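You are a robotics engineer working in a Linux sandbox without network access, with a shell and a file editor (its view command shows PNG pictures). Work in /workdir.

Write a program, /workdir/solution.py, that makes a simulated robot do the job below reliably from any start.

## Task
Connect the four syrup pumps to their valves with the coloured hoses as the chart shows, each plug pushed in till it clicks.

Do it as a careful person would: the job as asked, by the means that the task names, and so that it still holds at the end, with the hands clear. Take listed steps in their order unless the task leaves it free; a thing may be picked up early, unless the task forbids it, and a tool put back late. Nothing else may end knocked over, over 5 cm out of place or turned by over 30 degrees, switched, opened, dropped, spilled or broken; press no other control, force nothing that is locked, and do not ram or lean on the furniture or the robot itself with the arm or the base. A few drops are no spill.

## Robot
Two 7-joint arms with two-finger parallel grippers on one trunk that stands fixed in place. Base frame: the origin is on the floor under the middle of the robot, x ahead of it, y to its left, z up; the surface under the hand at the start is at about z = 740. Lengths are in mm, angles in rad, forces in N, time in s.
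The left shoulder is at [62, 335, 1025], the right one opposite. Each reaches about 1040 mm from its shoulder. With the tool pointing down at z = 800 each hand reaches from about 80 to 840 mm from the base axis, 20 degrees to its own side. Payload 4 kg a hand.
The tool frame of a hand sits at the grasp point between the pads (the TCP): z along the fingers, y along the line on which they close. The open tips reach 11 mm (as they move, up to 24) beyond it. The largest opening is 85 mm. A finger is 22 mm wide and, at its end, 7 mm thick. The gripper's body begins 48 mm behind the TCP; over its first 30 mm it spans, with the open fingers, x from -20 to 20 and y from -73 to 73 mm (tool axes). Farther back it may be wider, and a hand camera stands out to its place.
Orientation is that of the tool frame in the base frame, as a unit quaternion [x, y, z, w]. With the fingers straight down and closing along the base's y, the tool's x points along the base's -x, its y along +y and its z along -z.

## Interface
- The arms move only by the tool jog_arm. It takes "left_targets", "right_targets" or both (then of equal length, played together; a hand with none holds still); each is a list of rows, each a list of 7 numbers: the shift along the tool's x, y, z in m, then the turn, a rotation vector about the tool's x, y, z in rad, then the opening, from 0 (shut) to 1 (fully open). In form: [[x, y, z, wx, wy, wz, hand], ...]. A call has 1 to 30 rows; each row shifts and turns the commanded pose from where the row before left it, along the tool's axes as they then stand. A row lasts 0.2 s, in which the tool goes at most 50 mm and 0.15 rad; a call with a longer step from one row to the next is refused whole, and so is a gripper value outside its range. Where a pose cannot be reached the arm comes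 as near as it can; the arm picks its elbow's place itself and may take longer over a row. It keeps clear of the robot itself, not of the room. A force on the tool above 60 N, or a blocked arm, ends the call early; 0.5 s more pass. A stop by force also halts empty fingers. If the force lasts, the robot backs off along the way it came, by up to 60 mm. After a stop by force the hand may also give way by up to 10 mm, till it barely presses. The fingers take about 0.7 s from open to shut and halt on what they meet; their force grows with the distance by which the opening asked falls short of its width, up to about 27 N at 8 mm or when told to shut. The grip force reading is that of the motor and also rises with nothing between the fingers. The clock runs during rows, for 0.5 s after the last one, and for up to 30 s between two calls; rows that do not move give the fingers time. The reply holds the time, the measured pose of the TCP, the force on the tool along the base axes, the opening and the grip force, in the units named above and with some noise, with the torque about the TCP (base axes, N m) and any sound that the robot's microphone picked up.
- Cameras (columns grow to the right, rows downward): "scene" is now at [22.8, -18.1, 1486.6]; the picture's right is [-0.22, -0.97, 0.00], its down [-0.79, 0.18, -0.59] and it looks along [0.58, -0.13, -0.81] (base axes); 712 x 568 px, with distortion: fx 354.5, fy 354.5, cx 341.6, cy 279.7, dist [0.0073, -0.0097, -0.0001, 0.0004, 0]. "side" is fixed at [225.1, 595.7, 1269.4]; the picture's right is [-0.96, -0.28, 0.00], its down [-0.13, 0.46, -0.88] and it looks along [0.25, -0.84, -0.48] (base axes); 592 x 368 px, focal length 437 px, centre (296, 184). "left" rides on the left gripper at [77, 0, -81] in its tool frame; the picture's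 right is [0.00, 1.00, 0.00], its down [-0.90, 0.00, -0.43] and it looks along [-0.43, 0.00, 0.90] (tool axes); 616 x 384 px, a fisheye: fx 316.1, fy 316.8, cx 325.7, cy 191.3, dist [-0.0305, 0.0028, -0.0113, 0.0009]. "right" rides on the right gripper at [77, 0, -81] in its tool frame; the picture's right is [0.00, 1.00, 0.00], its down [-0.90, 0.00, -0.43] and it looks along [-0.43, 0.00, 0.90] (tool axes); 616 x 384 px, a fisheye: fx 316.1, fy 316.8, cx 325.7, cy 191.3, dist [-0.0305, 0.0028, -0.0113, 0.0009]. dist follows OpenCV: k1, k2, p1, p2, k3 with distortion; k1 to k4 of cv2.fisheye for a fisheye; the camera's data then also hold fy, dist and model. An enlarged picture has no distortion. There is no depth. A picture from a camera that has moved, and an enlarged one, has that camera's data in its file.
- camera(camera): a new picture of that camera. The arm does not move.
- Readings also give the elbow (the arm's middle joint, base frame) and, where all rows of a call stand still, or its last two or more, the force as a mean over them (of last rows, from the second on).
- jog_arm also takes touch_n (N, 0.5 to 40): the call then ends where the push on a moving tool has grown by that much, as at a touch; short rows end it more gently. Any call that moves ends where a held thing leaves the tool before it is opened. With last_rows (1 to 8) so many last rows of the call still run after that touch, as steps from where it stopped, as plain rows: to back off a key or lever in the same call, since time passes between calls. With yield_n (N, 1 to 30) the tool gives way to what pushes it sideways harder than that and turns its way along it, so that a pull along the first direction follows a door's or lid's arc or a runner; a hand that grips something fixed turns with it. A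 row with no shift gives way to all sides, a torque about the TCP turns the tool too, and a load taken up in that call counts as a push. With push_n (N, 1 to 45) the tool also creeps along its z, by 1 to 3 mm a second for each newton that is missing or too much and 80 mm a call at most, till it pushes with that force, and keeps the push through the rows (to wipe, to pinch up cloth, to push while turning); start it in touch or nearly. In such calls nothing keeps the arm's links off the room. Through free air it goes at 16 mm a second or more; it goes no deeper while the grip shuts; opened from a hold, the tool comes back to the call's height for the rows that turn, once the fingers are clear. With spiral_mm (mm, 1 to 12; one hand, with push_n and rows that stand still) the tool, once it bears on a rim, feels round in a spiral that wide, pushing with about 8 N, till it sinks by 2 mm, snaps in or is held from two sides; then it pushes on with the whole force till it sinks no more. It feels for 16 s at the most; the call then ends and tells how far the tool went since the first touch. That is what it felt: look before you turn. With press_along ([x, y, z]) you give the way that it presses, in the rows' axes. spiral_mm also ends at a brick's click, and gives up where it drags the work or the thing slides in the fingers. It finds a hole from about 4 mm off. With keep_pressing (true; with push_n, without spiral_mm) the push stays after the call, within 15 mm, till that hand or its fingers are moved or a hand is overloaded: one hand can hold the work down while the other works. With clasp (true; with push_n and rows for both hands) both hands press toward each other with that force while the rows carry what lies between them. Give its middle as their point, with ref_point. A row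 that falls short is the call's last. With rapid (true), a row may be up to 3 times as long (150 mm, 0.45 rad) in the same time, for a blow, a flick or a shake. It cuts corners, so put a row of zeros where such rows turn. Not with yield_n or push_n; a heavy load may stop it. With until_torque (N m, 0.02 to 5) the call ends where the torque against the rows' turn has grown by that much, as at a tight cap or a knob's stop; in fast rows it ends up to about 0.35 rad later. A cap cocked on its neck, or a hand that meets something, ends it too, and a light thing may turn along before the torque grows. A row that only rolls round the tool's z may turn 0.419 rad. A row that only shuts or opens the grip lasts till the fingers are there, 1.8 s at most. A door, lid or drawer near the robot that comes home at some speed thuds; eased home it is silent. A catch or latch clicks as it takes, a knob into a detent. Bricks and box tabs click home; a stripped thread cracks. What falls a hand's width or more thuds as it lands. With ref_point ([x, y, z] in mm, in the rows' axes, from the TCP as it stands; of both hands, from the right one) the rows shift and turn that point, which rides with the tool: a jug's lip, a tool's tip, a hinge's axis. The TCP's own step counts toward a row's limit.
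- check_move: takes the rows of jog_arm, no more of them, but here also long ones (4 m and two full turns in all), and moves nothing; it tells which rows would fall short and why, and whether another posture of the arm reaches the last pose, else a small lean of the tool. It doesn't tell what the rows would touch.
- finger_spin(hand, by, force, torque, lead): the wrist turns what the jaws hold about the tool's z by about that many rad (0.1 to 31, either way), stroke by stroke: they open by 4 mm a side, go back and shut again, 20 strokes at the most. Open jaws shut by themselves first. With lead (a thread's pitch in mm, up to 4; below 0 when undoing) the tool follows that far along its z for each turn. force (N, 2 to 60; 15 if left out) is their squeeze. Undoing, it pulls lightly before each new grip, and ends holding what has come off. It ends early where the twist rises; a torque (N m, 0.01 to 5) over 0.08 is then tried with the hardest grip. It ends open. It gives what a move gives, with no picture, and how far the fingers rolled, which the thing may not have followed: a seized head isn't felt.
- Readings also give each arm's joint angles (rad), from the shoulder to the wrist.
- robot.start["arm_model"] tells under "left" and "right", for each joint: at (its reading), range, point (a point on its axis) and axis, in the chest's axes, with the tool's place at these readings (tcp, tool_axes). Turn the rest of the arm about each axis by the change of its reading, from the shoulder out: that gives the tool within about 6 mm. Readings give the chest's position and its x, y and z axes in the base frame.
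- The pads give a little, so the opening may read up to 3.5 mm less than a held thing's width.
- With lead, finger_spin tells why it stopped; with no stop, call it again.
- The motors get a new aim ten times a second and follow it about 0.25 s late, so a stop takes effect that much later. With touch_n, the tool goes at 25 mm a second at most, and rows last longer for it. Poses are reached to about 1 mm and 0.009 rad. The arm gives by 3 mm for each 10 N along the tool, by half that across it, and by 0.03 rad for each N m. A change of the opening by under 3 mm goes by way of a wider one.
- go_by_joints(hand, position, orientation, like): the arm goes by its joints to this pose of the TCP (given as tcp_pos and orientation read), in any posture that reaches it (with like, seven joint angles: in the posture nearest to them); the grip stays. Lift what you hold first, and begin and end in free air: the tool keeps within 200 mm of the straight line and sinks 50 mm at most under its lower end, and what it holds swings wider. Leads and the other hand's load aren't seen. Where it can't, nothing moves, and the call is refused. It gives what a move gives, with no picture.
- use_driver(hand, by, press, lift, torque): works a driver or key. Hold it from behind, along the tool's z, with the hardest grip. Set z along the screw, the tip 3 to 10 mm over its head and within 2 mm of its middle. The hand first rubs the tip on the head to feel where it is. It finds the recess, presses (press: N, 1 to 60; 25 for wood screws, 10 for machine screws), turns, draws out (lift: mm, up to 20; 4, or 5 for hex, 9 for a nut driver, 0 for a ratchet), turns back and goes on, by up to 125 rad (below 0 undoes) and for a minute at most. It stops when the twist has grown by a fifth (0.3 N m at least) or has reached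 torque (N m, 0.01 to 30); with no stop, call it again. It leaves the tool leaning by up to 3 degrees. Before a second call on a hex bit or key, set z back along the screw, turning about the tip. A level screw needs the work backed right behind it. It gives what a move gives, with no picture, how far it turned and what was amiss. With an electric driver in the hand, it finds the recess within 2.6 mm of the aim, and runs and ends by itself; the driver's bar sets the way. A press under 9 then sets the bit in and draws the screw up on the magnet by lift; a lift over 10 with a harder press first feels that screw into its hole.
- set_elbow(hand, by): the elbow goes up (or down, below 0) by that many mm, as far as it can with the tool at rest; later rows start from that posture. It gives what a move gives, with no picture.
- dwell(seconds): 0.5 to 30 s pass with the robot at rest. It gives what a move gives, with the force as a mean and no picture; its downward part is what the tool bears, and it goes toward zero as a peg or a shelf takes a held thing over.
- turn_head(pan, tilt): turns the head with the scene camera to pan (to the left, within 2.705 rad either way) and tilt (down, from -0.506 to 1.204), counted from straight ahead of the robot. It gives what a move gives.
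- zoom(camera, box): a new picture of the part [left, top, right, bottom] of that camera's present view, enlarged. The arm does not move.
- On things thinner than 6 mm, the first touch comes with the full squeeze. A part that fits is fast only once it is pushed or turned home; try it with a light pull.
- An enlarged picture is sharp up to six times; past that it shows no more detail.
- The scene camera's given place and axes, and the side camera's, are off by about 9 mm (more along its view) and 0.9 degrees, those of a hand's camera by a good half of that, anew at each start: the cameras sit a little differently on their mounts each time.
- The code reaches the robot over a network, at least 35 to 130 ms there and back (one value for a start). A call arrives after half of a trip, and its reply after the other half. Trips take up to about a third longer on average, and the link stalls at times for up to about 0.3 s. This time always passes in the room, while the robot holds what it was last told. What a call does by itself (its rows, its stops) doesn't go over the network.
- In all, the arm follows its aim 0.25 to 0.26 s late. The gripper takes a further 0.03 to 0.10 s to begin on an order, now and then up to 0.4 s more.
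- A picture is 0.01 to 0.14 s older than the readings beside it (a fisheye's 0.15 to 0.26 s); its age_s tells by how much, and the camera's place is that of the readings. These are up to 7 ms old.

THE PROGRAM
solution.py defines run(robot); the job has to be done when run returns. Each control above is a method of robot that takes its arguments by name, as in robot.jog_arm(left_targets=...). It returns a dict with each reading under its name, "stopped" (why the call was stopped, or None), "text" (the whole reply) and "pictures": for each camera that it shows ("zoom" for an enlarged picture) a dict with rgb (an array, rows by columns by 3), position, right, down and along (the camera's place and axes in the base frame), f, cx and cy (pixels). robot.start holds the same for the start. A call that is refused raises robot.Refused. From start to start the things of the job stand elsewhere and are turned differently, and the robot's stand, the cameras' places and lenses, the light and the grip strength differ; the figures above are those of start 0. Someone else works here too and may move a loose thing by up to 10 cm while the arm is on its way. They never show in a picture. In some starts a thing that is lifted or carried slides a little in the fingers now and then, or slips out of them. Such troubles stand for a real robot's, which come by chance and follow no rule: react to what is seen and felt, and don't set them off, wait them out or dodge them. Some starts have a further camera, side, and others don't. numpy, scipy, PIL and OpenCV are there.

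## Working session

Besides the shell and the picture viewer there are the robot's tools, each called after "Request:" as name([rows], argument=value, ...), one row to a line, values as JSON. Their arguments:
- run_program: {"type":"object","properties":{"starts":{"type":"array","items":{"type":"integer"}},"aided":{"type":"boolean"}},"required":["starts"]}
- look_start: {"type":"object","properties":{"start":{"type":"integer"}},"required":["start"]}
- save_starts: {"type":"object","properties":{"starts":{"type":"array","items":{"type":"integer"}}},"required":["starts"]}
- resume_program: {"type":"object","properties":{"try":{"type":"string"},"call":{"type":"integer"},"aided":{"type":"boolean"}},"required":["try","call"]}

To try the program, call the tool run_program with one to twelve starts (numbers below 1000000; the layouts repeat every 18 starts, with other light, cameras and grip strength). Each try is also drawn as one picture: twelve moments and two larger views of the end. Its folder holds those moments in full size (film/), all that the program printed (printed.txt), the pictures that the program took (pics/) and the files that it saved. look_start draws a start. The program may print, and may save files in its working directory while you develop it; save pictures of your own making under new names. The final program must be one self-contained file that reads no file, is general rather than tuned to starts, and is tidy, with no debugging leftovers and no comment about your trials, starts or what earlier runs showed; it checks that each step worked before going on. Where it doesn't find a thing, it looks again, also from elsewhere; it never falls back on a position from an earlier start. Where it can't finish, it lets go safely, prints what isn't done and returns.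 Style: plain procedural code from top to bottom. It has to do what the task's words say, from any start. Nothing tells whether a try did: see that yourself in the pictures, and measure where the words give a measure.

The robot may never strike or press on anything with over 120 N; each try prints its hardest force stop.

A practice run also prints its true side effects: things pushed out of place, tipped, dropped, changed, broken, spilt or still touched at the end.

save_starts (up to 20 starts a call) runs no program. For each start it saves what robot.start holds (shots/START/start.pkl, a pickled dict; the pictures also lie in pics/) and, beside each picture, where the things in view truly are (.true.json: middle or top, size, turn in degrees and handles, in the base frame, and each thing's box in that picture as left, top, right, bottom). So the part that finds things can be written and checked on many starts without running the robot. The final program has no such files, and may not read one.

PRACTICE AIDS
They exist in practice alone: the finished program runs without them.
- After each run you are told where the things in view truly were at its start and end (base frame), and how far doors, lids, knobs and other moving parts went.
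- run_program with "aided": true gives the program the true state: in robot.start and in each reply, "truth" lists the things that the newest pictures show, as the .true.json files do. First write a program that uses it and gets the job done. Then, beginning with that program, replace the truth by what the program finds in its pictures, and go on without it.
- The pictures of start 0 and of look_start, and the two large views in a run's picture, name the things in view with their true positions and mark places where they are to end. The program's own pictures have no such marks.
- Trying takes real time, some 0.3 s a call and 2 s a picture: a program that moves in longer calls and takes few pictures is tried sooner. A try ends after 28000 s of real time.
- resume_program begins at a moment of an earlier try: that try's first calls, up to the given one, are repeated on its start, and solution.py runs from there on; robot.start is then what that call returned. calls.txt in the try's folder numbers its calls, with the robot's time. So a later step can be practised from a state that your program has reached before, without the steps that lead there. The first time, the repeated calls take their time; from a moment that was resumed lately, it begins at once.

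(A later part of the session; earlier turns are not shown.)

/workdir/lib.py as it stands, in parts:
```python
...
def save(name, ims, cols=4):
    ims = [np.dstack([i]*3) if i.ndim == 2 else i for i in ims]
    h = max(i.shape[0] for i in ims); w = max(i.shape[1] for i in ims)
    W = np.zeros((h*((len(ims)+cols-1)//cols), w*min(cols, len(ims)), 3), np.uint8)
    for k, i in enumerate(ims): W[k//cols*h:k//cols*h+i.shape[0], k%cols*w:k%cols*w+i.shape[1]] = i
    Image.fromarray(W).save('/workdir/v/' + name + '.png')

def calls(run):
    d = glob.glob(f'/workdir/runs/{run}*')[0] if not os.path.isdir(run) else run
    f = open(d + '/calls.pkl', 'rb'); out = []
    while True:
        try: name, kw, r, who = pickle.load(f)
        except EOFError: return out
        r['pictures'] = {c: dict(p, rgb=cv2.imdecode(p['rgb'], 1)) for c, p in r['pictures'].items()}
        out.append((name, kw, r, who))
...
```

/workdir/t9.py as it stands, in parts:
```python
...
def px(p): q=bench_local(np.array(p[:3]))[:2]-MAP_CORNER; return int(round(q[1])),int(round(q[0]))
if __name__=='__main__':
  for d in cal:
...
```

```bash
cd /workdir; for s in 2 3 9; do echo "=== $s"; grep -n '^>>' runs/012_start$s/log.txt | grep -v '>> nose' | cut -c1-170; done
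```

```text
=== 2
45:>> {'left': array([539.5,  62.4, 739.3,  -0. ]), 'right': array([ 539.8, -241.7,  740. ,    0. ])} {'brown': {'left': 0, 'right': 0}, 'yellow': {'left': 1, 'right': 2}
51:>> choices 14.6 red left; 2.6 yellow ; 7.2 yellow right; 1.8 red 
66:>> take left red 0.3 [413.1 131.9 767.9   1.6   0.2   0. ] short -0.6
71:>> held left [0.6 0.5 0.7] [0. 0. 0.]
81:>> take right red 0.3 [ 420.4 -359.6  767.9   -1.6    0.2    0. ] short 0.3
86:>> held right [0.9 2.3 1. ] [0. 0. 0.]
101:>> held left [0.3 0.9 0.3] [-0.3  0.  -0.3]
102:>> line up left [0.  0.4 0.3] -0.5
109:>> push left red [-1.9 -0.2  0.8]    [-13.3   4.8   7.2]
113:>> push left red [ 1.8 -0.3  0.8]    snap [-11.7   5.5   6.5]
119:>> pull True 0.8 [0.1 0.6 0.2]    snap  
124:>> held right [0.8 1.5 0.9] [-0.1 -0.  -0.1]
125:>> line up right [-0.   0.6 -0.3] -0.9
132:>> push right red [-0.8 -0.7 -0.1]    [-12.   -0.9   4.2]
136:>> push right red [ 3.3 -0.7 -0.2]    snap [-10.2   0.    4.8]
142:>> pull True 0.9 [ 0.1  0.6 -0.5]    snap  
159:>> choices 10.6 brown ; 2.1 yellow ; 7.2 yellow right
167:>> shift left yellow [487.7 219.1 748.5   1.4] [450.3 221.5 748.5   1.5]
177:>> take left yellow 1.0 [487.2 214.4 770.2   1.5   0.    0. ] short -0.5
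199:>> choices 10.6 brown ; 3.1 yellow ; 7.2 yellow right
214:>> take left yellow 0.3 [450.1 214.2 767.9   1.6   0.2   0. ] short 0.2
219:>> held left [0.6 1.1 0.7] [0. 0. 0.]
229:>> take right yellow 0.3 [ 436.  -277.2  767.9   -1.6    0.2    0. ] short -0.3
234:>> held right [0.6 2.4 0.7] [0. 0. 0.]
249:>> held left [0.4 0.8 0.4] [-0.2 -0.  -0.2]
250:>> line up left [0.  0.6 0.2] -0.2
258:>> push left yellow [ 1.4 -0.1  0.3]   snap [-10.2   0.7   2.3]
264:>> pull True 0.7 [ 0.1 -0.5  0.3]   snap  
269:>> held right [0.8 1.7 0.9] [ 0.2 -0.   0.2]
270:>> line up right [-0.   1.1 -0.3] -0.6
278:>> push right yellow [ 2.4 -0.5 -0.9]   snap [-9.8 -0.5  2.5]
284:>> pull True 0.9 [-0.2 -0.5 -2.6]   snap  
301:>> choices 10.6 brown ; 3.2 green 
309:>> shift left green [349.8 114.3 748.5   1.6] [328.1 111.8 748.5   1.6]
319:>> take left green 1.05 [347.3 105.9 767.8   1.6   0.   -0.2] short -0.2
341:>> choices 10.6 brown ; 4.1 green 
356:>> take left green 0.3 [324.3 105.3 767.9   1.7   0.2   0. ] short -0.2
361:>> held left [1.5 0.6 1.6] [0. 0. 0.]
371:>> take right green 0.3 [ 357.3 -386.   767.9   -1.6    0.2    0. ] short -0.5
376:>> held right [0.4 2.4 0.4] [0. 0. 0.]
391:>> held left [1.5 0.6 1.6] [-0.  0.  0.]
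392:>> line up left [0.  0.5 0.2] -0.1
404:>> push left green [-1.8  0.2  3. ]     [-16.9   3.2   6.6]
407:>> push left green [-1.9  0.1  3.2]      [-19.9   4.3   5.4]
410:>> push left green [-1.6 -0.1  3.3]       [-25.2   6.1   8.3]
415:>> held left [1.4 0.2 1.5] [-0.1 -0.  -0.1]
416:>> line up left [0.  0.2 0.2] 0.0
428:>> push left green [-2.5 -0.4  2.5]     [-16.4   3.    4.3]
431:>> push left green [-1.7 -0.5  2.7]      [-20.1   2.7   6.5]
434:>> push left green [-1.2 -0.4  2.8]       [-24.5   5.6   9.7]
439:>> held left [1.4 0.5 1.5] [-0.1 -0.  -0.1]
440:>> line up left [0.  0.5 0.1] 0.0
447:>> push left green [-2.3  0.   1.4]    [-16.8   2.6   6.7]
450:>> push left green [-1.3 -0.2  1.7]     [-21.3   3.1   7.8]
453:>> push left green [-0.6 -0.1  1.5]      [-23.2   4.7   8.3]
483:>> choices 12.2 brown ; 6.0 green 
498:>> take left green 0.3 [302.1 162.6 767.9   1.6   0.2   0. ] short 1.1
503:>> held left [0.7 0.3 0.8] [0. 0. 0.]
523:>> choices 12.2 brown ; 7.4 green 
538:>> take left green 0.3 [301.6 162.9 767.9   1.6   0.2   0. ] short -0.1
543:>> held left [0.8 0.5 0.9] [0. 0. 0.]
563:>> choices 12.2 brown ; 9.2 green 
578:>> take left green 0.3 [301.7 162.2 767.9   1.6   0.2   0. ] short 0.8
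583:>> held left [0.5 0.6 0.5] [0. 0. 0.]
603:>> choices 9.5 brown ; 10.4 green 
614:>> choices 13.7 brown ; 10.8 green 
629:>> take left green 0.3 [302.1 162.7 767.9   1.6   0.2   0. ] short -1.6
634:>> held left [0.8 0.8 0.9] [0. 0. 0.]
654:>> choices 13.7 brown ; 11.9 green 
669:>> take left green 0.3 [300.  163.3 767.9   1.6   0.2   0. ] short 0.2
674:>> held left [0.9 0.6 1. ] [0. 0. 0.]
684:>> take right green 0.65 [ 317.8 -332.   767.8   -1.5    0.2   -0.1] short 1.3
689:>> held right [2.9 2.6 3. ] [0. 0. 0.]
704:>> held left [1.  0.5 1.1] [ 0.1 -0.   0.1]
705:>> line up left [ 0.   0.4 -0.2] -0.1
713:>> push left green [ 0.8 -0.1  0.6]   snap [-9.9  2.7  4.5]
719:>> pull True 0.8 [ 0.9 -1.   0.5]   snap  
724:>> held right [3.1 1.7 3.2] [ 0.2 -0.   0.2]
725:>> line up right [-0.   0.8 -0.4] -0.8
732:>> push right green [ 1.6 -0.8 -0. ]    [-6.7 -0.2 -0.1]
735:>> push right green [ 1.8 -0.7 -0. ]     [-9.3 -1.8  2.4]
738:>> push right green [ 2.5 -0.6  0.1]      [-13.9  -1.1   3.6]
743:>> held right [3.  1.8 3.1] [ 0.1 -0.   0.1]
744:>> line up right [-0.   1.1  0. ] -0.7
751:>> push right green [ 1.6 -0.8  0.1]    [-7.2  0.1 -0.9]
754:>> push right green [ 2.3 -0.6  0.1]     [-12.5  -1.1   0.5]
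757:>> push right green [ 3.1 -0.8  0.1]      [-14.5  -1.2   1.3]
762:>> held right [3.  1.8 3.1] [ 0.1 -0.   0.1]
763:>> line up right [-0.   0.7 -0.2] -1.1
770:>> push right green [ 1.6 -0.9 -0.3]    [-8.4  1.   4. ]
773:>> push right green [ 2.8 -0.8  0. ]     [-12.6  -0.6   6.8]
776:>> push right green [ 3.5 -0.9  0. ]      [-16.1   0.4   5.7]
805:>> choices 18.8 green right; 21.2 green 
814:>> {'brown': set(), 'yellow': {'right', 'left'}, 'green': {'left'}, 'red': {'right', 'left'}}
=== 3
43:>> {'left': array([690. ,  64.2, 738.9,  -0. ]), 'right': array([ 690.2, -241.8,  739.2,    0. ])} {'brown': {'left': 0, 'right': 0}, 'yellow': {'left': 1, 'right': 2}
49:>> choices 8.2 yellow left; 13.4 brown right; 7.2 brown right; 2.9 red 
64:>> take left red 0.3 [397.  247.1 767.4   1.8   0.2   0. ] short -0.5
69:>> held left [0.4 1.8 0.5] [0. 0. 0.]
79:>> take right red 0.3 [ 513.1 -228.8  767.4   -1.3    0.2    0. ] short -1.1
84:>> held right [0.7 1.2 0.8] [0. 0. 0.]
99:>> held left [0.7 1.7 0.8] [ 0.3 -0.   0.3]
100:>> line up left [-0.  -0.  -0.6] -1.7
108:>> push left red [ 0.7 -1.6  0. ]   snap [-10.8   3.9   3.4]
114:>> pull True 0.9 [-0.2 -1.   1.1]   snap  
119:>> held right [0.6 1.5 0.6] [-0.1  0.  -0.1]
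120:>> line up right [-0.   1.1 -0.6] -0.4
128:>> push right red [ 1.4 -0.5  0.1]   snap [-11.3  -2.    3. ]
134:>> pull True 0.8 [-0.3 -1.4  0.5]   snap  
151:>> choices 8.2 yellow left; 14.4 brown right; 7.2 brown right
157:>> shift right brown [ 666.4 -264.6  747.9   -1.2] [ 482.  -277.7  747.9   -1.7]
166:>> take right brown 5.3 [ 626.3 -175.3  766.1   -1.2    0.     0.1] short 0.5
189:>> choices 8.8 yellow left; 2.5 yellow ; 11.3 green 
204:>> take left yellow 0.3 [618.4 146.8 767.4   1.5   0.2   0. ] short -0.1
209:>> held left [0.5 1.5 0.6] [0. 0. 0.]
219:>> take right yellow 0.3 [ 565.1 -342.5  767.4   -1.8    0.2    0. ] short -0.6
224:>> held right [1.  0.8 1.1] [0. 0. 0.]
239:>> held left [0.5 1.5 0.6] [-0.  0.  0.]
240:>> line up left [-0.  -0.1 -0.4] -1.6
248:>> push left yellow [ 1.2 -1.7  0.2]   snap [-10.1   2.3   4.3]
254:>> pull True 0.9 [0.8 0.3 0.3]   snap  
259:>> held right [0.6 1.4 0.6] [-0.4  0.  -0.4]
260:>> line up right [-0.   1.  -0.3] -0.4
268:>> push right yellow [ 1.2 -0.5  0.2]   snap [-11.8  -1.4   1.3]
274:>> pull True 0.8 [-0.7 -1.3 -2.6]   snap  
291:>> choices 4.8 brown ; 11.3 green 
306:>> take left brown 0.3 [543.1 190.3 767.4   1.3   0.2   0. ] short -1.2
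311:>> held left [0.7 1.4 0.8] [0. 0. 0.]
321:>> take right brown 0.4 [ 428.9 -294.8  767.4   -1.8    0.2    0. ] short -0.9
326:>> held right [-3.4  1.1 -3.4] [0. 0. 0.]
341:>> held left [0.8 1.8 0.9] [0.1 0.  0.1]
342:>> line up left [ 0.   0.7 -0.8] -1.1
350:>> push left brown [ 1.3 -1.5 -0.4]   snap [-10.5  -0.3   2.9]
356:>> pull True 0.8 [ 0.2 -1.3  0.3]   snap  
361:>> held right [-3.3  1.4 -3.3] [0.1 0.  0.1]
362:>> line up right [-0.   0.9  0.2] -0.5
370:>> push right brown [-8.4  0.  -0.7]    [-3.  -0.2 -0.8]
374:>> push right brown [-8.4  0.1 -1.4]     [-2.8 -0.1 -0.2]
378:>> push right brown [-8.3  0.2 -1.5]      [-1.6 -0.5  0.3]
383:>> held right [-3.3  1.4 -3.3] [0.1 0.  0.1]
384:>> line up right [-0.   0.5 -0.2] -0.9
392:>> push right brown [-8.1  0.5 -0.6]    [-2.3  0.  -0.1]
396:>> push right brown [-8.2  0.3 -1.6]     [-3.6 -0.4 -0.8]
400:>> push right brown [-8.2  0.5 -2. ]      [-3.3  1.  -1.3]
405:>> held right [-3.2  1.4 -3.3] [0.1 0.  0.1]
406:>> line up right [-0.   1.  -0.4] -0.4
414:>> push right brown [-8.6  0.4  0.6]    [-4.3 -0.2 -0.5]
418:>> push right brown [-8.5  0.6  0.3]     [-4.6  0.   1. ]
422:>> push right brown [-8.5  0.7 -0.2]      [-3.6  0.6 -0.5]
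451:>> choices 10.8 brown ; 3.3 green 
466:>> take left green 0.3 [413.  123.1 767.4   1.6   0.2   0. ] short -0.0
471:>> held left [0.5 1.7 0.6] [0. 0. 0.]
481:>> take right green 0.3 [ 431.5 -368.4  767.4   -1.6    0.2    0. ] short 0.2
486:>> held right [0.7 0.6 0.8] [0. 0. 0.]
501:>> held left [0.3 1.5 0.3] [-0.2 -0.  -0.2]
502:>> line up left [ 0.   0.2 -0.6] -1.3
510:>> push left green [ 1.3 -1.6  0.3]   snap [-10.1   2.9   3.1]
516:>> pull True 0.8 [ 0.9  1.2 -0.5]   snap  
521:>> held right [0.6 1.2 0.6] [-0.1  0.  -0.1]
522:>> line up right [-0.   0.8 -0.6] -0.4
530:>> push right green [ 1.4 -0.3  0. ]   snap [-11.   -1.    2.7]
536:>> pull True 0.8 [ 0.2  0.4 -0.2]   snap  
553:>> choices 10.8 brown 
563:>> choices 12.3 brown 
573:>> choices 13.8 brown 
583:>> choices 15.3 brown 
593:>> choices 16.8 brown 
603:>> choices 18.3 brown 
613:>> choices 19.8 brown 
623:>> {'brown': {'left'}, 'yellow': {'left', 'right'}, 'green': {'left', 'right'}, 'red': {'left', 'right'}}
=== 9
43:>> {'left': array([640.1,  13. , 739.1,  -0. ]), 'right': array([ 640.5, -291.2,  741.1,    0. ])} {'brown': {'left': 0, 'right': 0}, 'yellow': {'left': 1, 'right': 2}
49:>> choices 3.7 brown ; 5.8 brown right; 14.9 brown right; 20.9 brown right
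57:>> shift right brown [ 607.6 -290.8  748.9   -1.4] [ 452.2 -290.   748.9   -1.7]
67:>> take right brown 4.6 [ 596.8 -281.5  771.5   -1.4    0.     0.4] short -0.8
89:>> choices 2.8 brown ; 9.8 yellow ; 10.9 yellow right; 16.9 yellow right
104:>> take left brown 0.0 [568.7 196.5 766.4   1.4   0.2   0. ] short -1.1
109:>> held left [0.7 0.3 0.8] [0. 0. 0.]
119:>> take right brown 0.0 [ 452.  -282.8  766.4   -1.8    0.2    0. ] short -0.4
124:>> held right [-0.1  0.9 -0.1] [0. 0. 0.]
139:>> held left [0.5 0.5 0.5] [-0.2  0.  -0.2]
140:>> line up left [ 0.   0.7 -1.3] 0.3
148:>> push left brown [ 0.3 -0.4  0.9]   snap [-13.    1.2   5.4]
154:>> pull True 0.8 [-0.4 -1.8  0. ]   snap  
159:>> held right [-0.1  0.8 -0.1] [-0. -0.  0.]
160:>> line up right [-0.   0.1  0.2] -0.6
168:>> push right brown [ 0.8 -0.8 -1.2]   snap [-10.4  -1.    0.2]
174:>> pull True 1.2 [-0.6 -0.7 -3.2]   snap  
191:>> choices 1.8 yellow ; 10.9 yellow right; 8.9 yellow right
206:>> take left yellow 0.0 [407.4 202.2 766.4   1.8   0.2   0. ] short 1.4
211:>> held left [0.8 0.5 0.9] [0. 0. 0.]
221:>> take right yellow 0.0 [ 507.9 -278.1  766.4   -1.4    0.2    0. ] short 0.3
226:>> held right [0.1 1.1 0.1] [0. 0. 0.]
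241:>> held left [0.7 0.5 0.8] [-0.1 -0.  -0.1]
242:>> line up left [-0.  -0.  -0.6] -0.5
250:>> push left yellow [-0.3 -0.5  0.9]   snap [-11.5   2.2   4.2]
256:>> pull True 0.7 [ 1.4 -0.2  0.7]   snap  
261:>> held right [-0.   1.1 -0. ] [-0.1 -0.  -0.1]
262:>> line up right [-0.   0.2 -0. ] -0.9
270:>> push right yellow [ 1.2 -0.9 -1. ]   snap [-9.8  0.3  0.7]
276:>> pull True 0.9 [-1.1  0.3 -2.9]   snap  
293:>> choices 7.0 red right; 4.2 red 
301:>> shift left red [472.5  91.  748.9   1.9] [414.5  76.  748.9   1.9]
311:>> take left red 1.1 [471.5  92.3 766.6   1.9   0.    0. ] short -0.3
333:>> choices 6.9 red right; 11.8 red 
342:>> choices 6.9 red right; 13.2 red 
351:>> choices 7.0 red right; 14.8 red 
360:>> choices 6.9 red right; 16.2 red 
369:>> choices 7.0 red right; 17.8 red 
378:>> choices 6.9 red right; 19.3 red 
387:>> choices 7.0 red right; 20.8 red 
396:>> choices 6.9 red right; 22.3 red 
405:>> {'brown': {'left', 'right'}, 'yellow': {'left', 'right'}, 'green': set(), 'red': set()}
```

View /workdir/runs/012_start3/film.png

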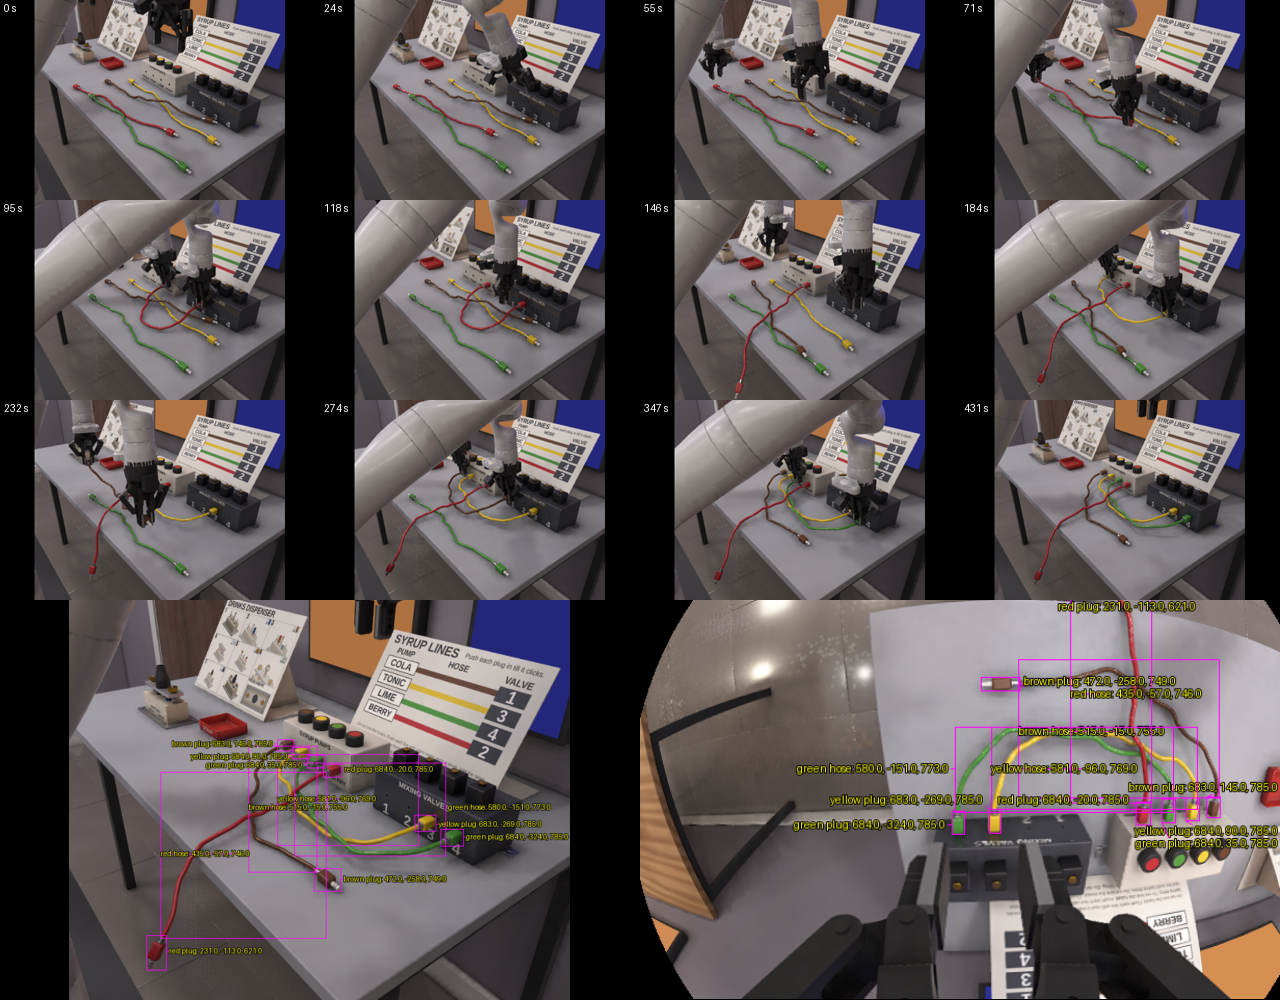

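```bash
cd /workdir; grep -n 'HEARD' runs/012_start*/log.txt | grep -v snap; sed -n 340,452p runs/012_start3/log.txt | cut -c1-200 | sed 's/ q \[.*//'
```

```text
runs/012_start2/log.txt:802:     HEARD thud
runs/012_start3/log.txt:173:     HEARD pop
runs/012_start3/log.txt:445:     HEARD thud
>> nose 1.24 1.0
>> held left [0.8 1.8 0.9] [0.1 0.  0.1]
>> line up left [ 0.   0.7 -0.8] -1.1
152 jog_arm [move<line_up<push_in<connect]  wall 588
     238.8 l [651.5, 146.2, 802.2] ylr -0 9 0 F [-0.2, 0.0, -0.2] w 17.8 g 41.1
153 jog_arm [move<slide<push_in<connect] {'touch_n': 6} wall 593
     240.8 l [660.7, 145.3, 802.1] ylr -0 9 0 F [-3.9, -1.7, 0.5] w 17.8 g 40.2
154 jog_arm [move<slide<push_in<connect] {'touch_n': 24} wall 598
     243.0 l [670.8, 145.2, 802.2] ylr -0 9 0 F [-10.5, -0.3, 2.9] w 17.8 g 40.6
     HEARD snap
>> push left brown [ 1.3 -1.5 -0.4]   snap [-10.5  -0.3   2.9]
155 jog_arm [move<slide<push_in<connect]  wall 601
     244.4 l [670.7, 145.2, 801.9] ylr -0 9 0 F [2.5, -1.4, -1.7] w 17.8 g 41.0
156 jog_arm [move<slide<push_in<connect] {'touch_n': 3} wall 604
     245.7 l [670.6, 145.2, 801.9] ylr -0 10 0 F [0.2, -1.3, 0.3] w 17.8 g 40.5
     STOP stopped in row 4 (left hand): the force on the tool changed by as much as was asked; the commanded pose now lies on the row's line, as far along as the tool got
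>> pull True 0.8 [ 0.2 -1.3  0.3]   snap  
157 jog_arm [move<slide<push_in<connect]  wall 606
     246.7 l [670.6, 145.2, 801.8] ylr -0 10 0 F [3.0, -1.7, -0.8] w 17.8 g 41.0
158 zoom [look<inspect_held<line_up<push_in] {'camera': 'right', 'box': [273, 251, 375, 344]} wall 607
>> nose 0.96 0.0
>> held right [-3.3  1.4 -3.3] [0.1 0.  0.1]
>> line up right [-0.   0.9  0.2] -0.5
159 jog_arm [move<line_up<push_in<connect]  wall 611
     248.2 r [650.8, -159.1, 800.7] ylr 0 9 -0 F [-0.5, 0.7, -0.1] w 18.3 g 40.4
160 jog_arm [move<slide<push_in<connect] {'touch_n': 6} wall 617
     250.2 r [661.0, -159.0, 802.1] ylr 0 9 -0 F [-1.6, 1.1, -0.1] w 18.3 g 41.3
161 jog_arm [move<slide<push_in<connect] {'touch_n': 24} wall 622
     252.4 r [661.2, -159.3, 802.3] ylr 0 8 -0 F [-3.0, -0.2, -0.8] w 18.3 g 40.6
     STOP stopped in row 8 (right hand): the force on the tool changed by as much as was asked; the commanded pose now lies on the row's line, as far along as the tool got
>> push right brown [-8.4  0.  -0.7]    [-3.  -0.2 -0.8]
162 jog_arm [move<slide<push_in<connect] {'touch_n': 24} wall 627
     254.4 r [661.2, -159.2, 801.6] ylr 0 8 -1 F [-2.8, -0.1, -0.2] w 18.3 g 40.8
     STOP stopped in row 7 (right hand): the force on the tool changed by as much as was asked; the commanded pose now lies on the row's line, as far along as the tool got
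>> push right brown [-8.4  0.1 -1.4]     [-2.8 -0.1 -0.2]
163 jog_arm [move<slide<push_in<connect] {'touch_n': 24} wall 631
     256.7 r [661.3, -159.1, 801.5] ylr 0 8 -0 F [-1.6, -0.5, 0.3] w 18.3 g 41.1
     STOP stopped in row 8 (right hand): the force on the tool changed by as much as was asked; the commanded pose now lies on the row's line, as far along as the tool got
>> push right brown [-8.3  0.2 -1.5]      [-1.6 -0.5  0.3]
164 jog_arm [move<slide<push_in<connect]  wall 635
     258.7 r [639.0, -158.5, 801.2] ylr 0 8 -0 F [1.0, 0.3, -0.8] w 18.3 g 40.6
165 zoom [look<inspect_held<line_up<push_in] {'camera': 'right', 'box': [273, 250, 375, 345]} wall 638
>> nose 0.98 0.0
>> held right [-3.3  1.4 -3.3] [0.1 0.  0.1]
>> line up right [-0.   0.5 -0.2] -0.9
166 jog_arm [move<line_up<push_in<connect]  wall 641
     260.3 r [652.1, -159.6, 803.6] ylr 0 10 0 F [-0.6, 0.1, 0.8] w 18.3 g 40.8
167 jog_arm [move<slide<push_in<connect] {'touch_n': 6} wall 645
     262.3 r [661.3, -159.3, 802.9] ylr 0 10 0 F [-2.6, 0.8, 0.1] w 18.3 g 40.7
168 jog_arm [move<slide<push_in<connect] {'touch_n': 24} wall 649
     264.4 r [661.5, -158.8, 802.4] ylr 0 8 -0 F [-2.3, 0.0, -0.1] w 18.3 g 40.6
     STOP stopped in row 8 (right hand): the force on the tool changed by as much as was asked; the commanded pose now lies on the row's line, as far along as the tool got
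>> push right brown [-8.1  0.5 -0.6]    [-2.3  0.  -0.1]
169 jog_arm [move<slide<push_in<connect] {'touch_n': 24} wall 653
     266.4 r [661.4, -159.0, 801.4] ylr 0 8 -0 F [-3.6, -0.4, -0.8] w 18.3 g 40.7
     STOP stopped in row 7 (right hand): the force on the tool changed by as much as was asked; the commanded pose now lies on the row's line, as far along as the tool got
>> push right brown [-8.2  0.3 -1.6]     [-3.6 -0.4 -0.8]
170 jog_arm [move<slide<push_in<connect] {'touch_n': 24} wall 657
     268.8 r [661.4, -158.8, 801.0] ylr 0 8 -0 F [-3.3, 1.0, -1.3] w 18.3 g 41.0
     STOP stopped in row 9 (right hand): the force on the tool changed by as much as was asked; the commanded pose now lies on the row's line, as far along as the tool got
>> push right brown [-8.2  0.5 -2. ]      [-3.3  1.  -1.3]
171 jog_arm [move<slide<push_in<connect]  wall 661
     270.8 r [638.1, -158.6, 802.7] ylr 0 8 -0 F [0.7, 0.3, -0.2] w 18.3 g 41.3
172 zoom [look<inspect_held<line_up<push_in] {'camera': 'right', 'box': [273, 250, 375, 343]} wall 664
>> nose 0.95 0.0
>> held right [-3.2  1.4 -3.3] [0.1 0.  0.1]
>> line up right [-0.   1.  -0.4] -0.4
173 jog_arm [move<line_up<push_in<connect]  wall 668
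     272.3 r [653.3, -160.2, 803.5] ylr 0 10 0 F [0.1, 1.2, -1.0] w 18.3 g 40.9
174 jog_arm [move<slide<push_in<connect] {'touch_n': 6} wall 673
     274.3 r [660.9, -159.1, 803.8] ylr 0 10 0 F [-2.4, -0.2, -0.8] w 18.3 g 41.5
175 jog_arm [move<slide<push_in<connect] {'touch_n': 24} wall 680
     276.3 r [661.0, -158.9, 803.6] ylr 0 9 0 F [-4.3, -0.2, -0.5] w 18.3 g 40.8
     STOP stopped in row 7 (right hand): the force on the tool changed by as much as was asked; the commanded pose now lies on the row's line, as far along as the tool got
>> push right brown [-8.6  0.4  0.6]    [-4.3 -0.2 -0.5]
176 jog_arm [move<slide<push_in<connect] {'touch_n': 24} wall 686
     278.5 r [661.1, -158.7, 803.3] ylr 0 9 0 F [-4.6, 0.0, 1.0] w 18.3 g 40.6
     STOP stopped in row 8 (right hand): the force on the tool changed by as much as was asked; the commanded pose now lies on the row's line, as far along as the tool got
>> push right brown [-8.5  0.6  0.3]     [-4.6  0.   1. ]
177 jog_arm [move<slide<push_in<connect] {'touch_n': 24} wall 691
     280.7 r [661.1, -158.6, 802.8] ylr 0 9 0 F [-3.6, 0.6, -0.5] w 18.3 g 41.0
     STOP stopped in row 8 (right hand): the force on the tool changed by as much as was asked; the commanded pose now lies on the row's line, as far along as the tool got
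>> push right brown [-8.5  0.7 -0.2]      [-3.6  0.6 -0.5]
178 jog_arm [move<slide<push_in<connect]  wall 695
     282.7 r [639.3, -160.4, 802.9] ylr 0 10 0 F [-1.0, 0.2, 0.1] w 18.3 g 40.7
179 jog_arm [let_go<connect<work_on]  wall 698
     284.1 l [670.6, 145.2, 801.8] ylr -0 10 0 F [1.5, -0.6, -0.4] w 27.8 g 0.1
180 jog_arm [move<let_go<connect<work_on]  wall 701
     285.7 l [666.3, 144.7, 833.0] ylr -0 10 0 F [0.7, 0.2, -0.2] w 27.8 g 0.0
181 jog_arm [move<let_go<connect<work_on]  wall 704
     287.1 l [650.0, 143.5, 928.8] ylr -0 10 0 F [0.1, -0.1, -0.1] w 27.8 g 0.0
182 jog_arm [move<carry<lay_down<connect]  wall 706
     288.5 r [619.6, -160.0, 870.2] ylr 0 10 0 F [0.0, -0.2, -0.3] w 18.3 g 40.7
183 jog_arm [move<carry<lay_down<connect]  wall 715
     292.4 r [510.6, -251.8, 856.4] ylr -114 9 0 F [-0.2, -0.7, -0.6] w 18.3 g 40.4
184 jog_arm [move<set_down<lay_down<connect]  wall 719
     294.0 r [511.2, -251.4, 787.9] ylr -114 9 0 F [-0.8, -0.2, 0.2] w 18.3 g 41.0
185 jog_arm [move<set_down<lay_down<connect] {'touch_n': 3} wall 723
     296.2 r [511.0, -251.0, 767.9] ylr -114 9 0 F [-0.6, -0.9, 0.5] w 18.3 g 40.1
186 jog_arm [let_go<set_down<lay_down<connect]  wall 726
     297.8 r [510.9, -251.0, 767.9] ylr -114 9 0 F [0.1, 0.1, -1.0] w 29.5 g 1.4
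187 jog_arm [move<let_go<set_down<lay_down]  wall 728
     299.2 r [511.8, -245.2, 798.3] ylr -114 9 0 F [-0.5, 0.0, -0.2] w 29.1 g 1.0
188 jog_arm [move<let_go<set_down<lay_down]  wall 731
     300.8 r [522.4, -230.7, 929.7] ylr -114 9 0 F [0.3, 0.3, 0.3] w 28.2 g 0.1
     HEARD thud
189 jog_arm [move<survey]  wall 735
     304.8 l [502.9, 102.9, 1138.0] ylr 3 0 0 F [0.1, -0.3, 0.3] w 27.8 g 0.1
     304.8 r [501.5, -278.4, 1139.4] ylr -3 -0 0 F [0.8, 1.0, 0.2] w 28.2 g 0.1
190 zoom [look<survey] {'camera': 'left', 'box': [188, 0, 499, 240]} wall 736
191 zoom [look<survey] {'camera': 'right', 'box': [185, 0, 458, 243]} wall 738
>> choices 10.8 brown ; 3.3 green 
192 jog_arm [move<hover<work_on]  wall 743
```

```bash
cd /workdir; sed -n 150,190p runs/012_start3/log.txt | cut -c1-200 | sed 's/ q \[.*//'; cat > t14.py <<'E'
from lib import *
import sys
def sheet(run, nums, name, cols=4, size=400):
    cs = calls(run); ims=[]
    for n in nums:
        for c,p in cs[n][2]['pictures'].items():
            im=p['rgb']; s=size/max(im.shape[:2]); im=cv2.resize(im,None,fx=s,fy=s,interpolation=cv2.INTER_AREA).copy()
            cv2.putText(im,f'{n} {c}',(4,16),0,0.5,(255,255,255),1); ims.append(im)
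    save(name,ims,cols)
if __name__=='__main__':
    sheet(sys.argv[1],[int(a) for a in sys.argv[4:]],'s',int(sys.argv[2]),int(sys.argv[3]))
E
grep -n zoom runs/012_start3/log.txt | sed -n 14,40p | cut -c1-100
```

```text
70 zoom [look<survey] {'camera': 'right', 'box': [187, 0, 459, 239]} wall 267
>> choices 8.2 yellow left; 14.4 brown right; 7.2 brown right
71 jog_arm [move<hover<work_on]  wall 275
     111.1 r [665.5, -261.7, 899.8] ylr -63 9 -0 F [-0.3, 0.3, 0.3] w 27.5 g 0.0
72 zoom [look<inspect_plug<hover<work_on] {'camera': 'right', 'box': [236, 28, 427, 205]} wall 277
73 jog_arm [move<shift_end<work_on]  wall 282
     114.8 l [419.3, 349.3, 1071.7] ylr 12 0 0 F [0.2, -0.3, 1.0] w 27.4 g 0.1
>> shift right brown [ 666.4 -264.6  747.9   -1.2] [ 482.  -277.7  747.9   -1.7]
74 jog_arm [move<take<shift_end<work_on]  wall 284
     116.3 r [614.3, -179.1, 900.1] ylr -70 0 5 F [-0.7, -0.3, -0.2] w 23.4 g 0.1
75 jog_arm [move<take<shift_end<work_on]  wall 286
     118.0 r [623.1, -177.3, 821.5] ylr -69 -0 5 F [-0.1, 0.4, 0.4] w 23.4 g 0.2
76 jog_arm [move<take<shift_end<work_on]  wall 287
     119.2 r [624.0, -176.0, 791.3] ylr -70 -0 5 F [0.4, 0.5, 0.3] w 23.4 g 0.1
77 jog_arm [move<take<shift_end<work_on] {'touch_n': 4} wall 293
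     121.8 r [626.0, -174.9, 766.6] ylr -69 -0 5 F [1.0, -0.3, 0.4] w 23.4 g 0.1
>> take right brown 5.3 [ 626.3 -175.3  766.1   -1.2    0.     0.1] short 0.5
78 jog_arm [set_grip<take<shift_end<work_on]  wall 295
     123.2 r [626.0, -174.9, 766.7] ylr -69 -0 5 F [0.1, 0.1, 0.5] w 6.9 g 40.9
79 jog_arm [move<shift_end<work_on]  wall 299
     124.5 r [625.3, -175.7, 789.7] ylr -69 -0 5 F [-0.5, -0.5, 0.2] w 6.9 g 40.7
80 jog_arm [move<shift_end<work_on]  wall 309
     128.0 r [442.1, -188.2, 791.3] ylr -70 0 5 F [-0.1, 0.0, -1.0] w 6.9 g 40.9
     HEARD pop
81 jog_arm [move<set_down<shift_end<work_on]  wall 312
     128.9 r [441.9, -188.2, 788.2] ylr -70 -0 5 F [-0.1, 0.0, -0.5] w 6.9 g 40.6
82 jog_arm [move<set_down<shift_end<work_on] {'touch_n': 3} wall 318
     131.2 r [441.1, -187.3, 766.9] ylr -70 0 4 F [1.2, 0.1, -0.7] w 6.9 g 40.8
83 jog_arm [let_go<set_down<shift_end<work_on]  wall 323
     132.5 r [441.3, -187.3, 767.0] ylr -70 0 5 F [0.2, 0.0, 0.2] w 16.6 g 0.1
84 jog_arm [move<let_go<set_down<shift_end]  wall 328
     133.9 r [438.1, -189.3, 796.3] ylr -70 0 5 F [0.1, -0.1, 0.0] w 16.6 g 0.0
85 jog_arm [move<let_go<set_down<shift_end]  wall 332
     135.5 r [428.0, -187.9, 932.4] ylr -70 0 5 F [0.3, 0.0, -0.6] w 16.6 g 0.1
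86 jog_arm [move<survey]  wall 334
     138.1 l [499.9, 99.3, 1136.3] ylr 3 0 0 F [0.5, 0.3, 0.2] w 27.4 g 0.0
     138.1 r [504.0, -280.2, 1137.7] ylr -3 0 0 F [0.5, 0.0, -0.4] w 16.6 g 0.1
87 zoom [look<survey] {'camera': 'left', 'box': [189, 0, 500, 242]} wall 338
88 zoom [look<survey] {'camera': 'right', 'box': [184, 0, 459, 240]} wall 340
>> choices 8.8 yellow left; 2.5 yellow ; 11.3 green 
89 jog_arm [move<hover<work_on]  wall 349
59:35 zoom [look<inspect_plug<take<connect] {'camera': 'left', 'box': [225, 90, 451, 278]} wall 125
67:39 zoom [look<inspect_held<connect<work_on] {'camera': 'left', 'box': [274, 244, 384, 313]} wall 
74:42 zoom [look<inspect_plug<take<connect] {'camera': 'right', 'box': [224, 88, 449, 276]} wall 146
82:46 zoom [look<inspect_held<connect<work_on] {'camera': 'right', 'box': [273, 244, 384, 312]} wall
97:51 zoom [look<inspect_held<line_up<push_in] {'camera': 'left', 'box': [274, 251, 375, 340]} wall 
117:58 zoom [look<inspect_held<line_up<push_in] {'camera': 'right', 'box': [273, 251, 375, 343]} wal
149:69 zoom [look<survey] {'camera': 'left', 'box': [191, 0, 499, 238]} wall 265
150:70 zoom [look<survey] {'camera': 'right', 'box': [187, 0, 459, 239]} wall 267
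154:72 zoom [look<inspect_plug<hover<work_on] {'camera': 'right', 'box': [236, 28, 427, 205]} wall 2
187:87 zoom [look<survey] {'camera': 'left', 'box': [189, 0, 500, 242]} wall 338
188:88 zoom [look<survey] {'camera': 'right', 'box': [184, 0, 459, 240]} wall 340
193:90 zoom [look<inspect_plug<hover<work_on] {'camera': 'left', 'box': [239, 44, 396, 188]} wall 35
194:91 zoom [look<inspect_plug<hover<work_on] {'camera': 'right', 'box': [230, 34, 403, 194]} wall 3
199:94 zoom [look<inspect_plug<take<connect] {'camera': 'left', 'box': [210, 99, 434, 269]} wall 361
207:98 zoom [look<inspect_held<connect<work_on] {'camera': 'left', 'box': [272, 251, 372, 311]} wall
214:101 zoom [look<inspect_plug<take<connect] {'camera': 'right', 'box': [199, 93, 422, 277]} wall 3
222:105 zoom [look<inspect_held<connect<work_on] {'camera': 'right', 'box': [266, 243, 374, 311]} wa
237:110 zoom [look<inspect_held<line_up<push_in] {'camera': 'left', 'box': [275, 254, 375, 341]} wal
257:117 zoom [look<inspect_held<line_up<push_in] {'camera': 'right', 'box': [273, 249, 375, 337]} wa
289:128 zoom [look<survey] {'camera': 'left', 'box': [192, 0, 501, 240]} wall 501
290:129 zoom [look<survey] {'camera': 'right', 'box': [185, 0, 458, 241]} wall 504
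295:131 zoom [look<inspect_plug<hover<work_on] {'camera': 'left', 'box': [230, 28, 410, 195]} wall 5
296:132 zoom [look<inspect_plug<hover<work_on] {'camera': 'right', 'box': [234, 37, 403, 192]} wall 
301:135 zoom [look<inspect_plug<take<connect] {'camera': 'left', 'box': [193, 84, 429, 282]} wall 52
309:139 zoom [look<inspect_held<connect<work_on] {'camera': 'left', 'box': [264, 242, 378, 314]} wal
316:142 zoom [look<inspect_plug<take<connect] {'camera': 'right', 'box': [201, 93, 422, 276]} wall 5
324:146 zoom [look<inspect_held<connect<work_on] {'camera': 'right', 'box': [266, 245, 373, 312]} wa
```

```bash
cd /workdir; python3 t14.py 012_start3 4 400 69 70 72 88 128 129 132 142 146 158 165 191
```

```text
(no output)
```

View /workdir/v/s.png

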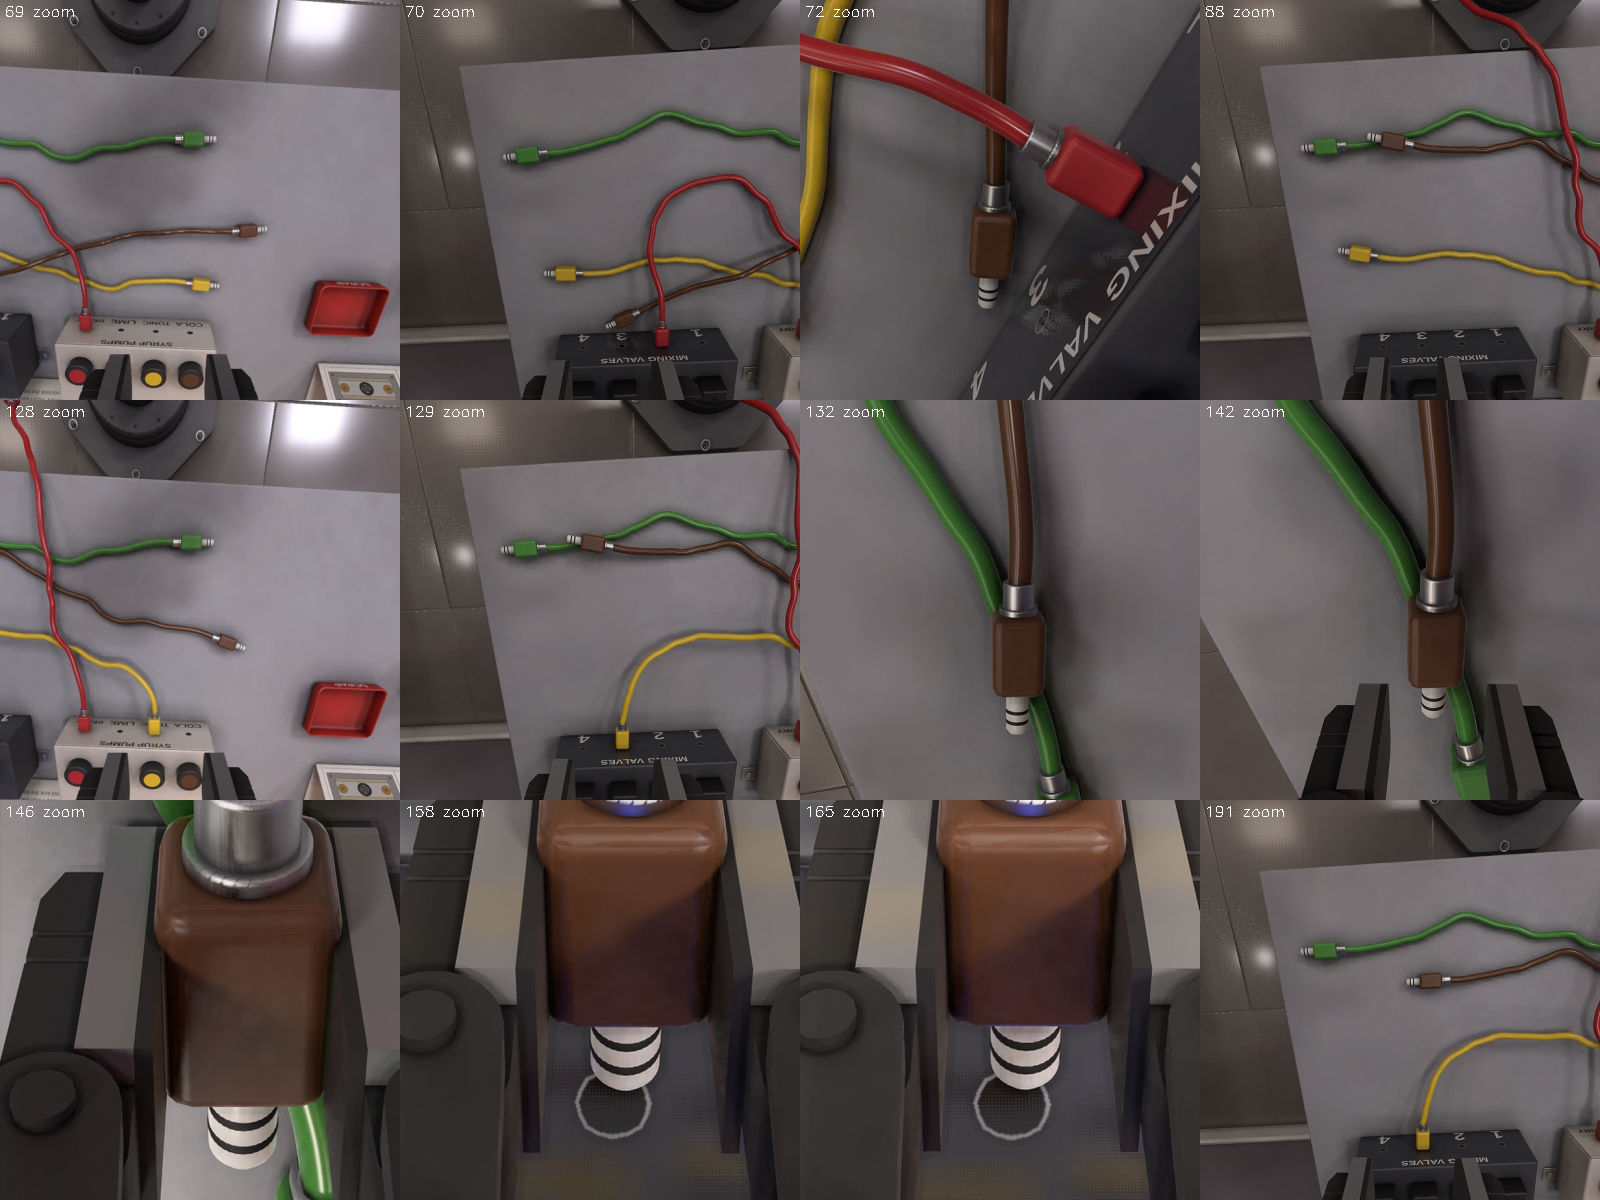

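```bash
cd /workdir; cat runs/012_start6/log.txt | cut -c1-150 | sed 's/ F \[.*//' | tail -32; grep zoom runs/012_start2/log.txt | awk '$1>130 && $1<300 {printf "%s:%s ", $1, substr($3,7,22)}'
```

```text
     6.1 r [526.3, -263.8, 1126.3] ylr -3 17 -0
4 camera [look<locate_boxes<prepare] {'camera': 'left'} wall 12
5 camera [look<locate_boxes<prepare] {'camera': 'right'} wall 15
6 jog_arm [move<measure_box<prepare]  wall 21
     10.0 r [421.4, -348.0, 1068.8] ylr -11 0 -0
7 jog_arm [move<measure_box<prepare]  wall 23
     12.4 l [599.8, 16.2, 886.1] ylr 3 28 0
8 zoom [look<measure_box<prepare] {'camera': 'left', 'box': [151, 134, 477, 212]} wall 27
9 jog_arm [move<measure_box<prepare]  wall 30
     14.7 l [610.0, -38.0, 905.2] ylr 43 26 0
10 zoom [look<measure_box<prepare] {'camera': 'left', 'box': [173, 59, 415, 251]} wall 33
11 jog_arm [move<measure_box<prepare]  wall 35
     16.5 l [557.9, -32.5, 978.6] ylr 23 14 0
12 zoom [look<measure_box<prepare] {'camera': 'left', 'box': [209, 134, 422, 237]} wall 37
13 jog_arm [move<measure_box<prepare]  wall 39
     18.5 l [630.5, 12.6, 915.3] ylr 3 -0 -0
14 zoom [look<measure_box<prepare] {'camera': 'left', 'box': [166, 176, 477, 227]} wall 43
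15 jog_arm [move<measure_box<prepare]  wall 49
     22.6 l [422.0, 348.7, 1072.2] ylr 11 -0 -0
16 jog_arm [move<measure_box<prepare]  wall 51
     24.8 r [610.7, -289.0, 888.0] ylr -3 28 0
17 zoom [look<measure_box<prepare] {'camera': 'right', 'box': [166, 130, 494, 210]} wall 56
18 jog_arm [move<measure_box<prepare]  wall 58
     27.1 r [620.6, -237.8, 905.8] ylr -43 26 0
19 zoom [look<measure_box<prepare] {'camera': 'right', 'box': [232, 59, 473, 252]} wall 61
20 jog_arm [move<measure_box<prepare]  wall 64
     29.0 r [566.0, -243.4, 979.3] ylr -23 15 0
21 zoom [look<measure_box<prepare] {'camera': 'right', 'box': [228, 134, 440, 237]} wall 67
22 jog_arm [move<measure_box<prepare]  wall 69
     31.0 r [638.3, -287.3, 915.7] ylr -3 0 0
23 zoom [look<measure_box<prepare] {'camera': 'right', 'box': [170, 177, 480, 227]} wall 74
>> Not done: the sockets were not found
133:survey] 134:survey] 136:inspect_plug<hover<wor 137:inspect_plug<hover<wor 141:inspect_plug<take<shif 153:survey] 154:survey] 156:inspect_plug<hover<wor 157:inspect_plug<hover<wor 160:inspect_plug<take<conn 164:inspect_held<connect<w 167:inspect_plug<take<conn 171:inspect_held<connect<w 176:inspect_held<line_up<p 184:inspect_held<line_up<p 192:inspect_held<line_up<p 208:survey] 209:survey] 211:inspect_plug<hover<wor 212:inspect_plug<hover<wor 215:inspect_plug<take<conn 219:inspect_held<connect<w 222:inspect_plug<take<conn 227:survey] 228:survey] 230:inspect_plug<hover<wor 231:inspect_plug<hover<wor 234:inspect_plug<take<conn 238:inspect_held<connect<w 241:inspect_plug<take<conn 246:survey] 247:survey] 249:inspect_plug<hover<wor 250:inspect_plug<hover<wor 253:inspect_plug<take<conn 257:inspect_held<connect<w 260:inspect_plug<take<conn 265:survey] 266:survey] 268:inspect_plug<hover<wor 269:inspect_plug<hover<wor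 271:survey] 272:survey] 274:inspect_plug<hover<wor 275:inspect_plug<hover<wor 278:inspect_plug<take<conn 282:inspect_held<connect<w 285:inspect_plug<take<conn 290:survey] 291:survey] 293:inspect_plug<hover<wor 294:inspect_plug<hover<wor 297:inspect_plug<take<conn 
```

```bash
cd /workdir; python3 t14.py 012_start6 4 400 8 10 12 14 17 19 21 23; cp v/s.png v/s6.png; python3 t14.py 012_start2 4 400 153 154 160 164 176 208 209 212 222 269 297 301
```

```text
(no output)
```

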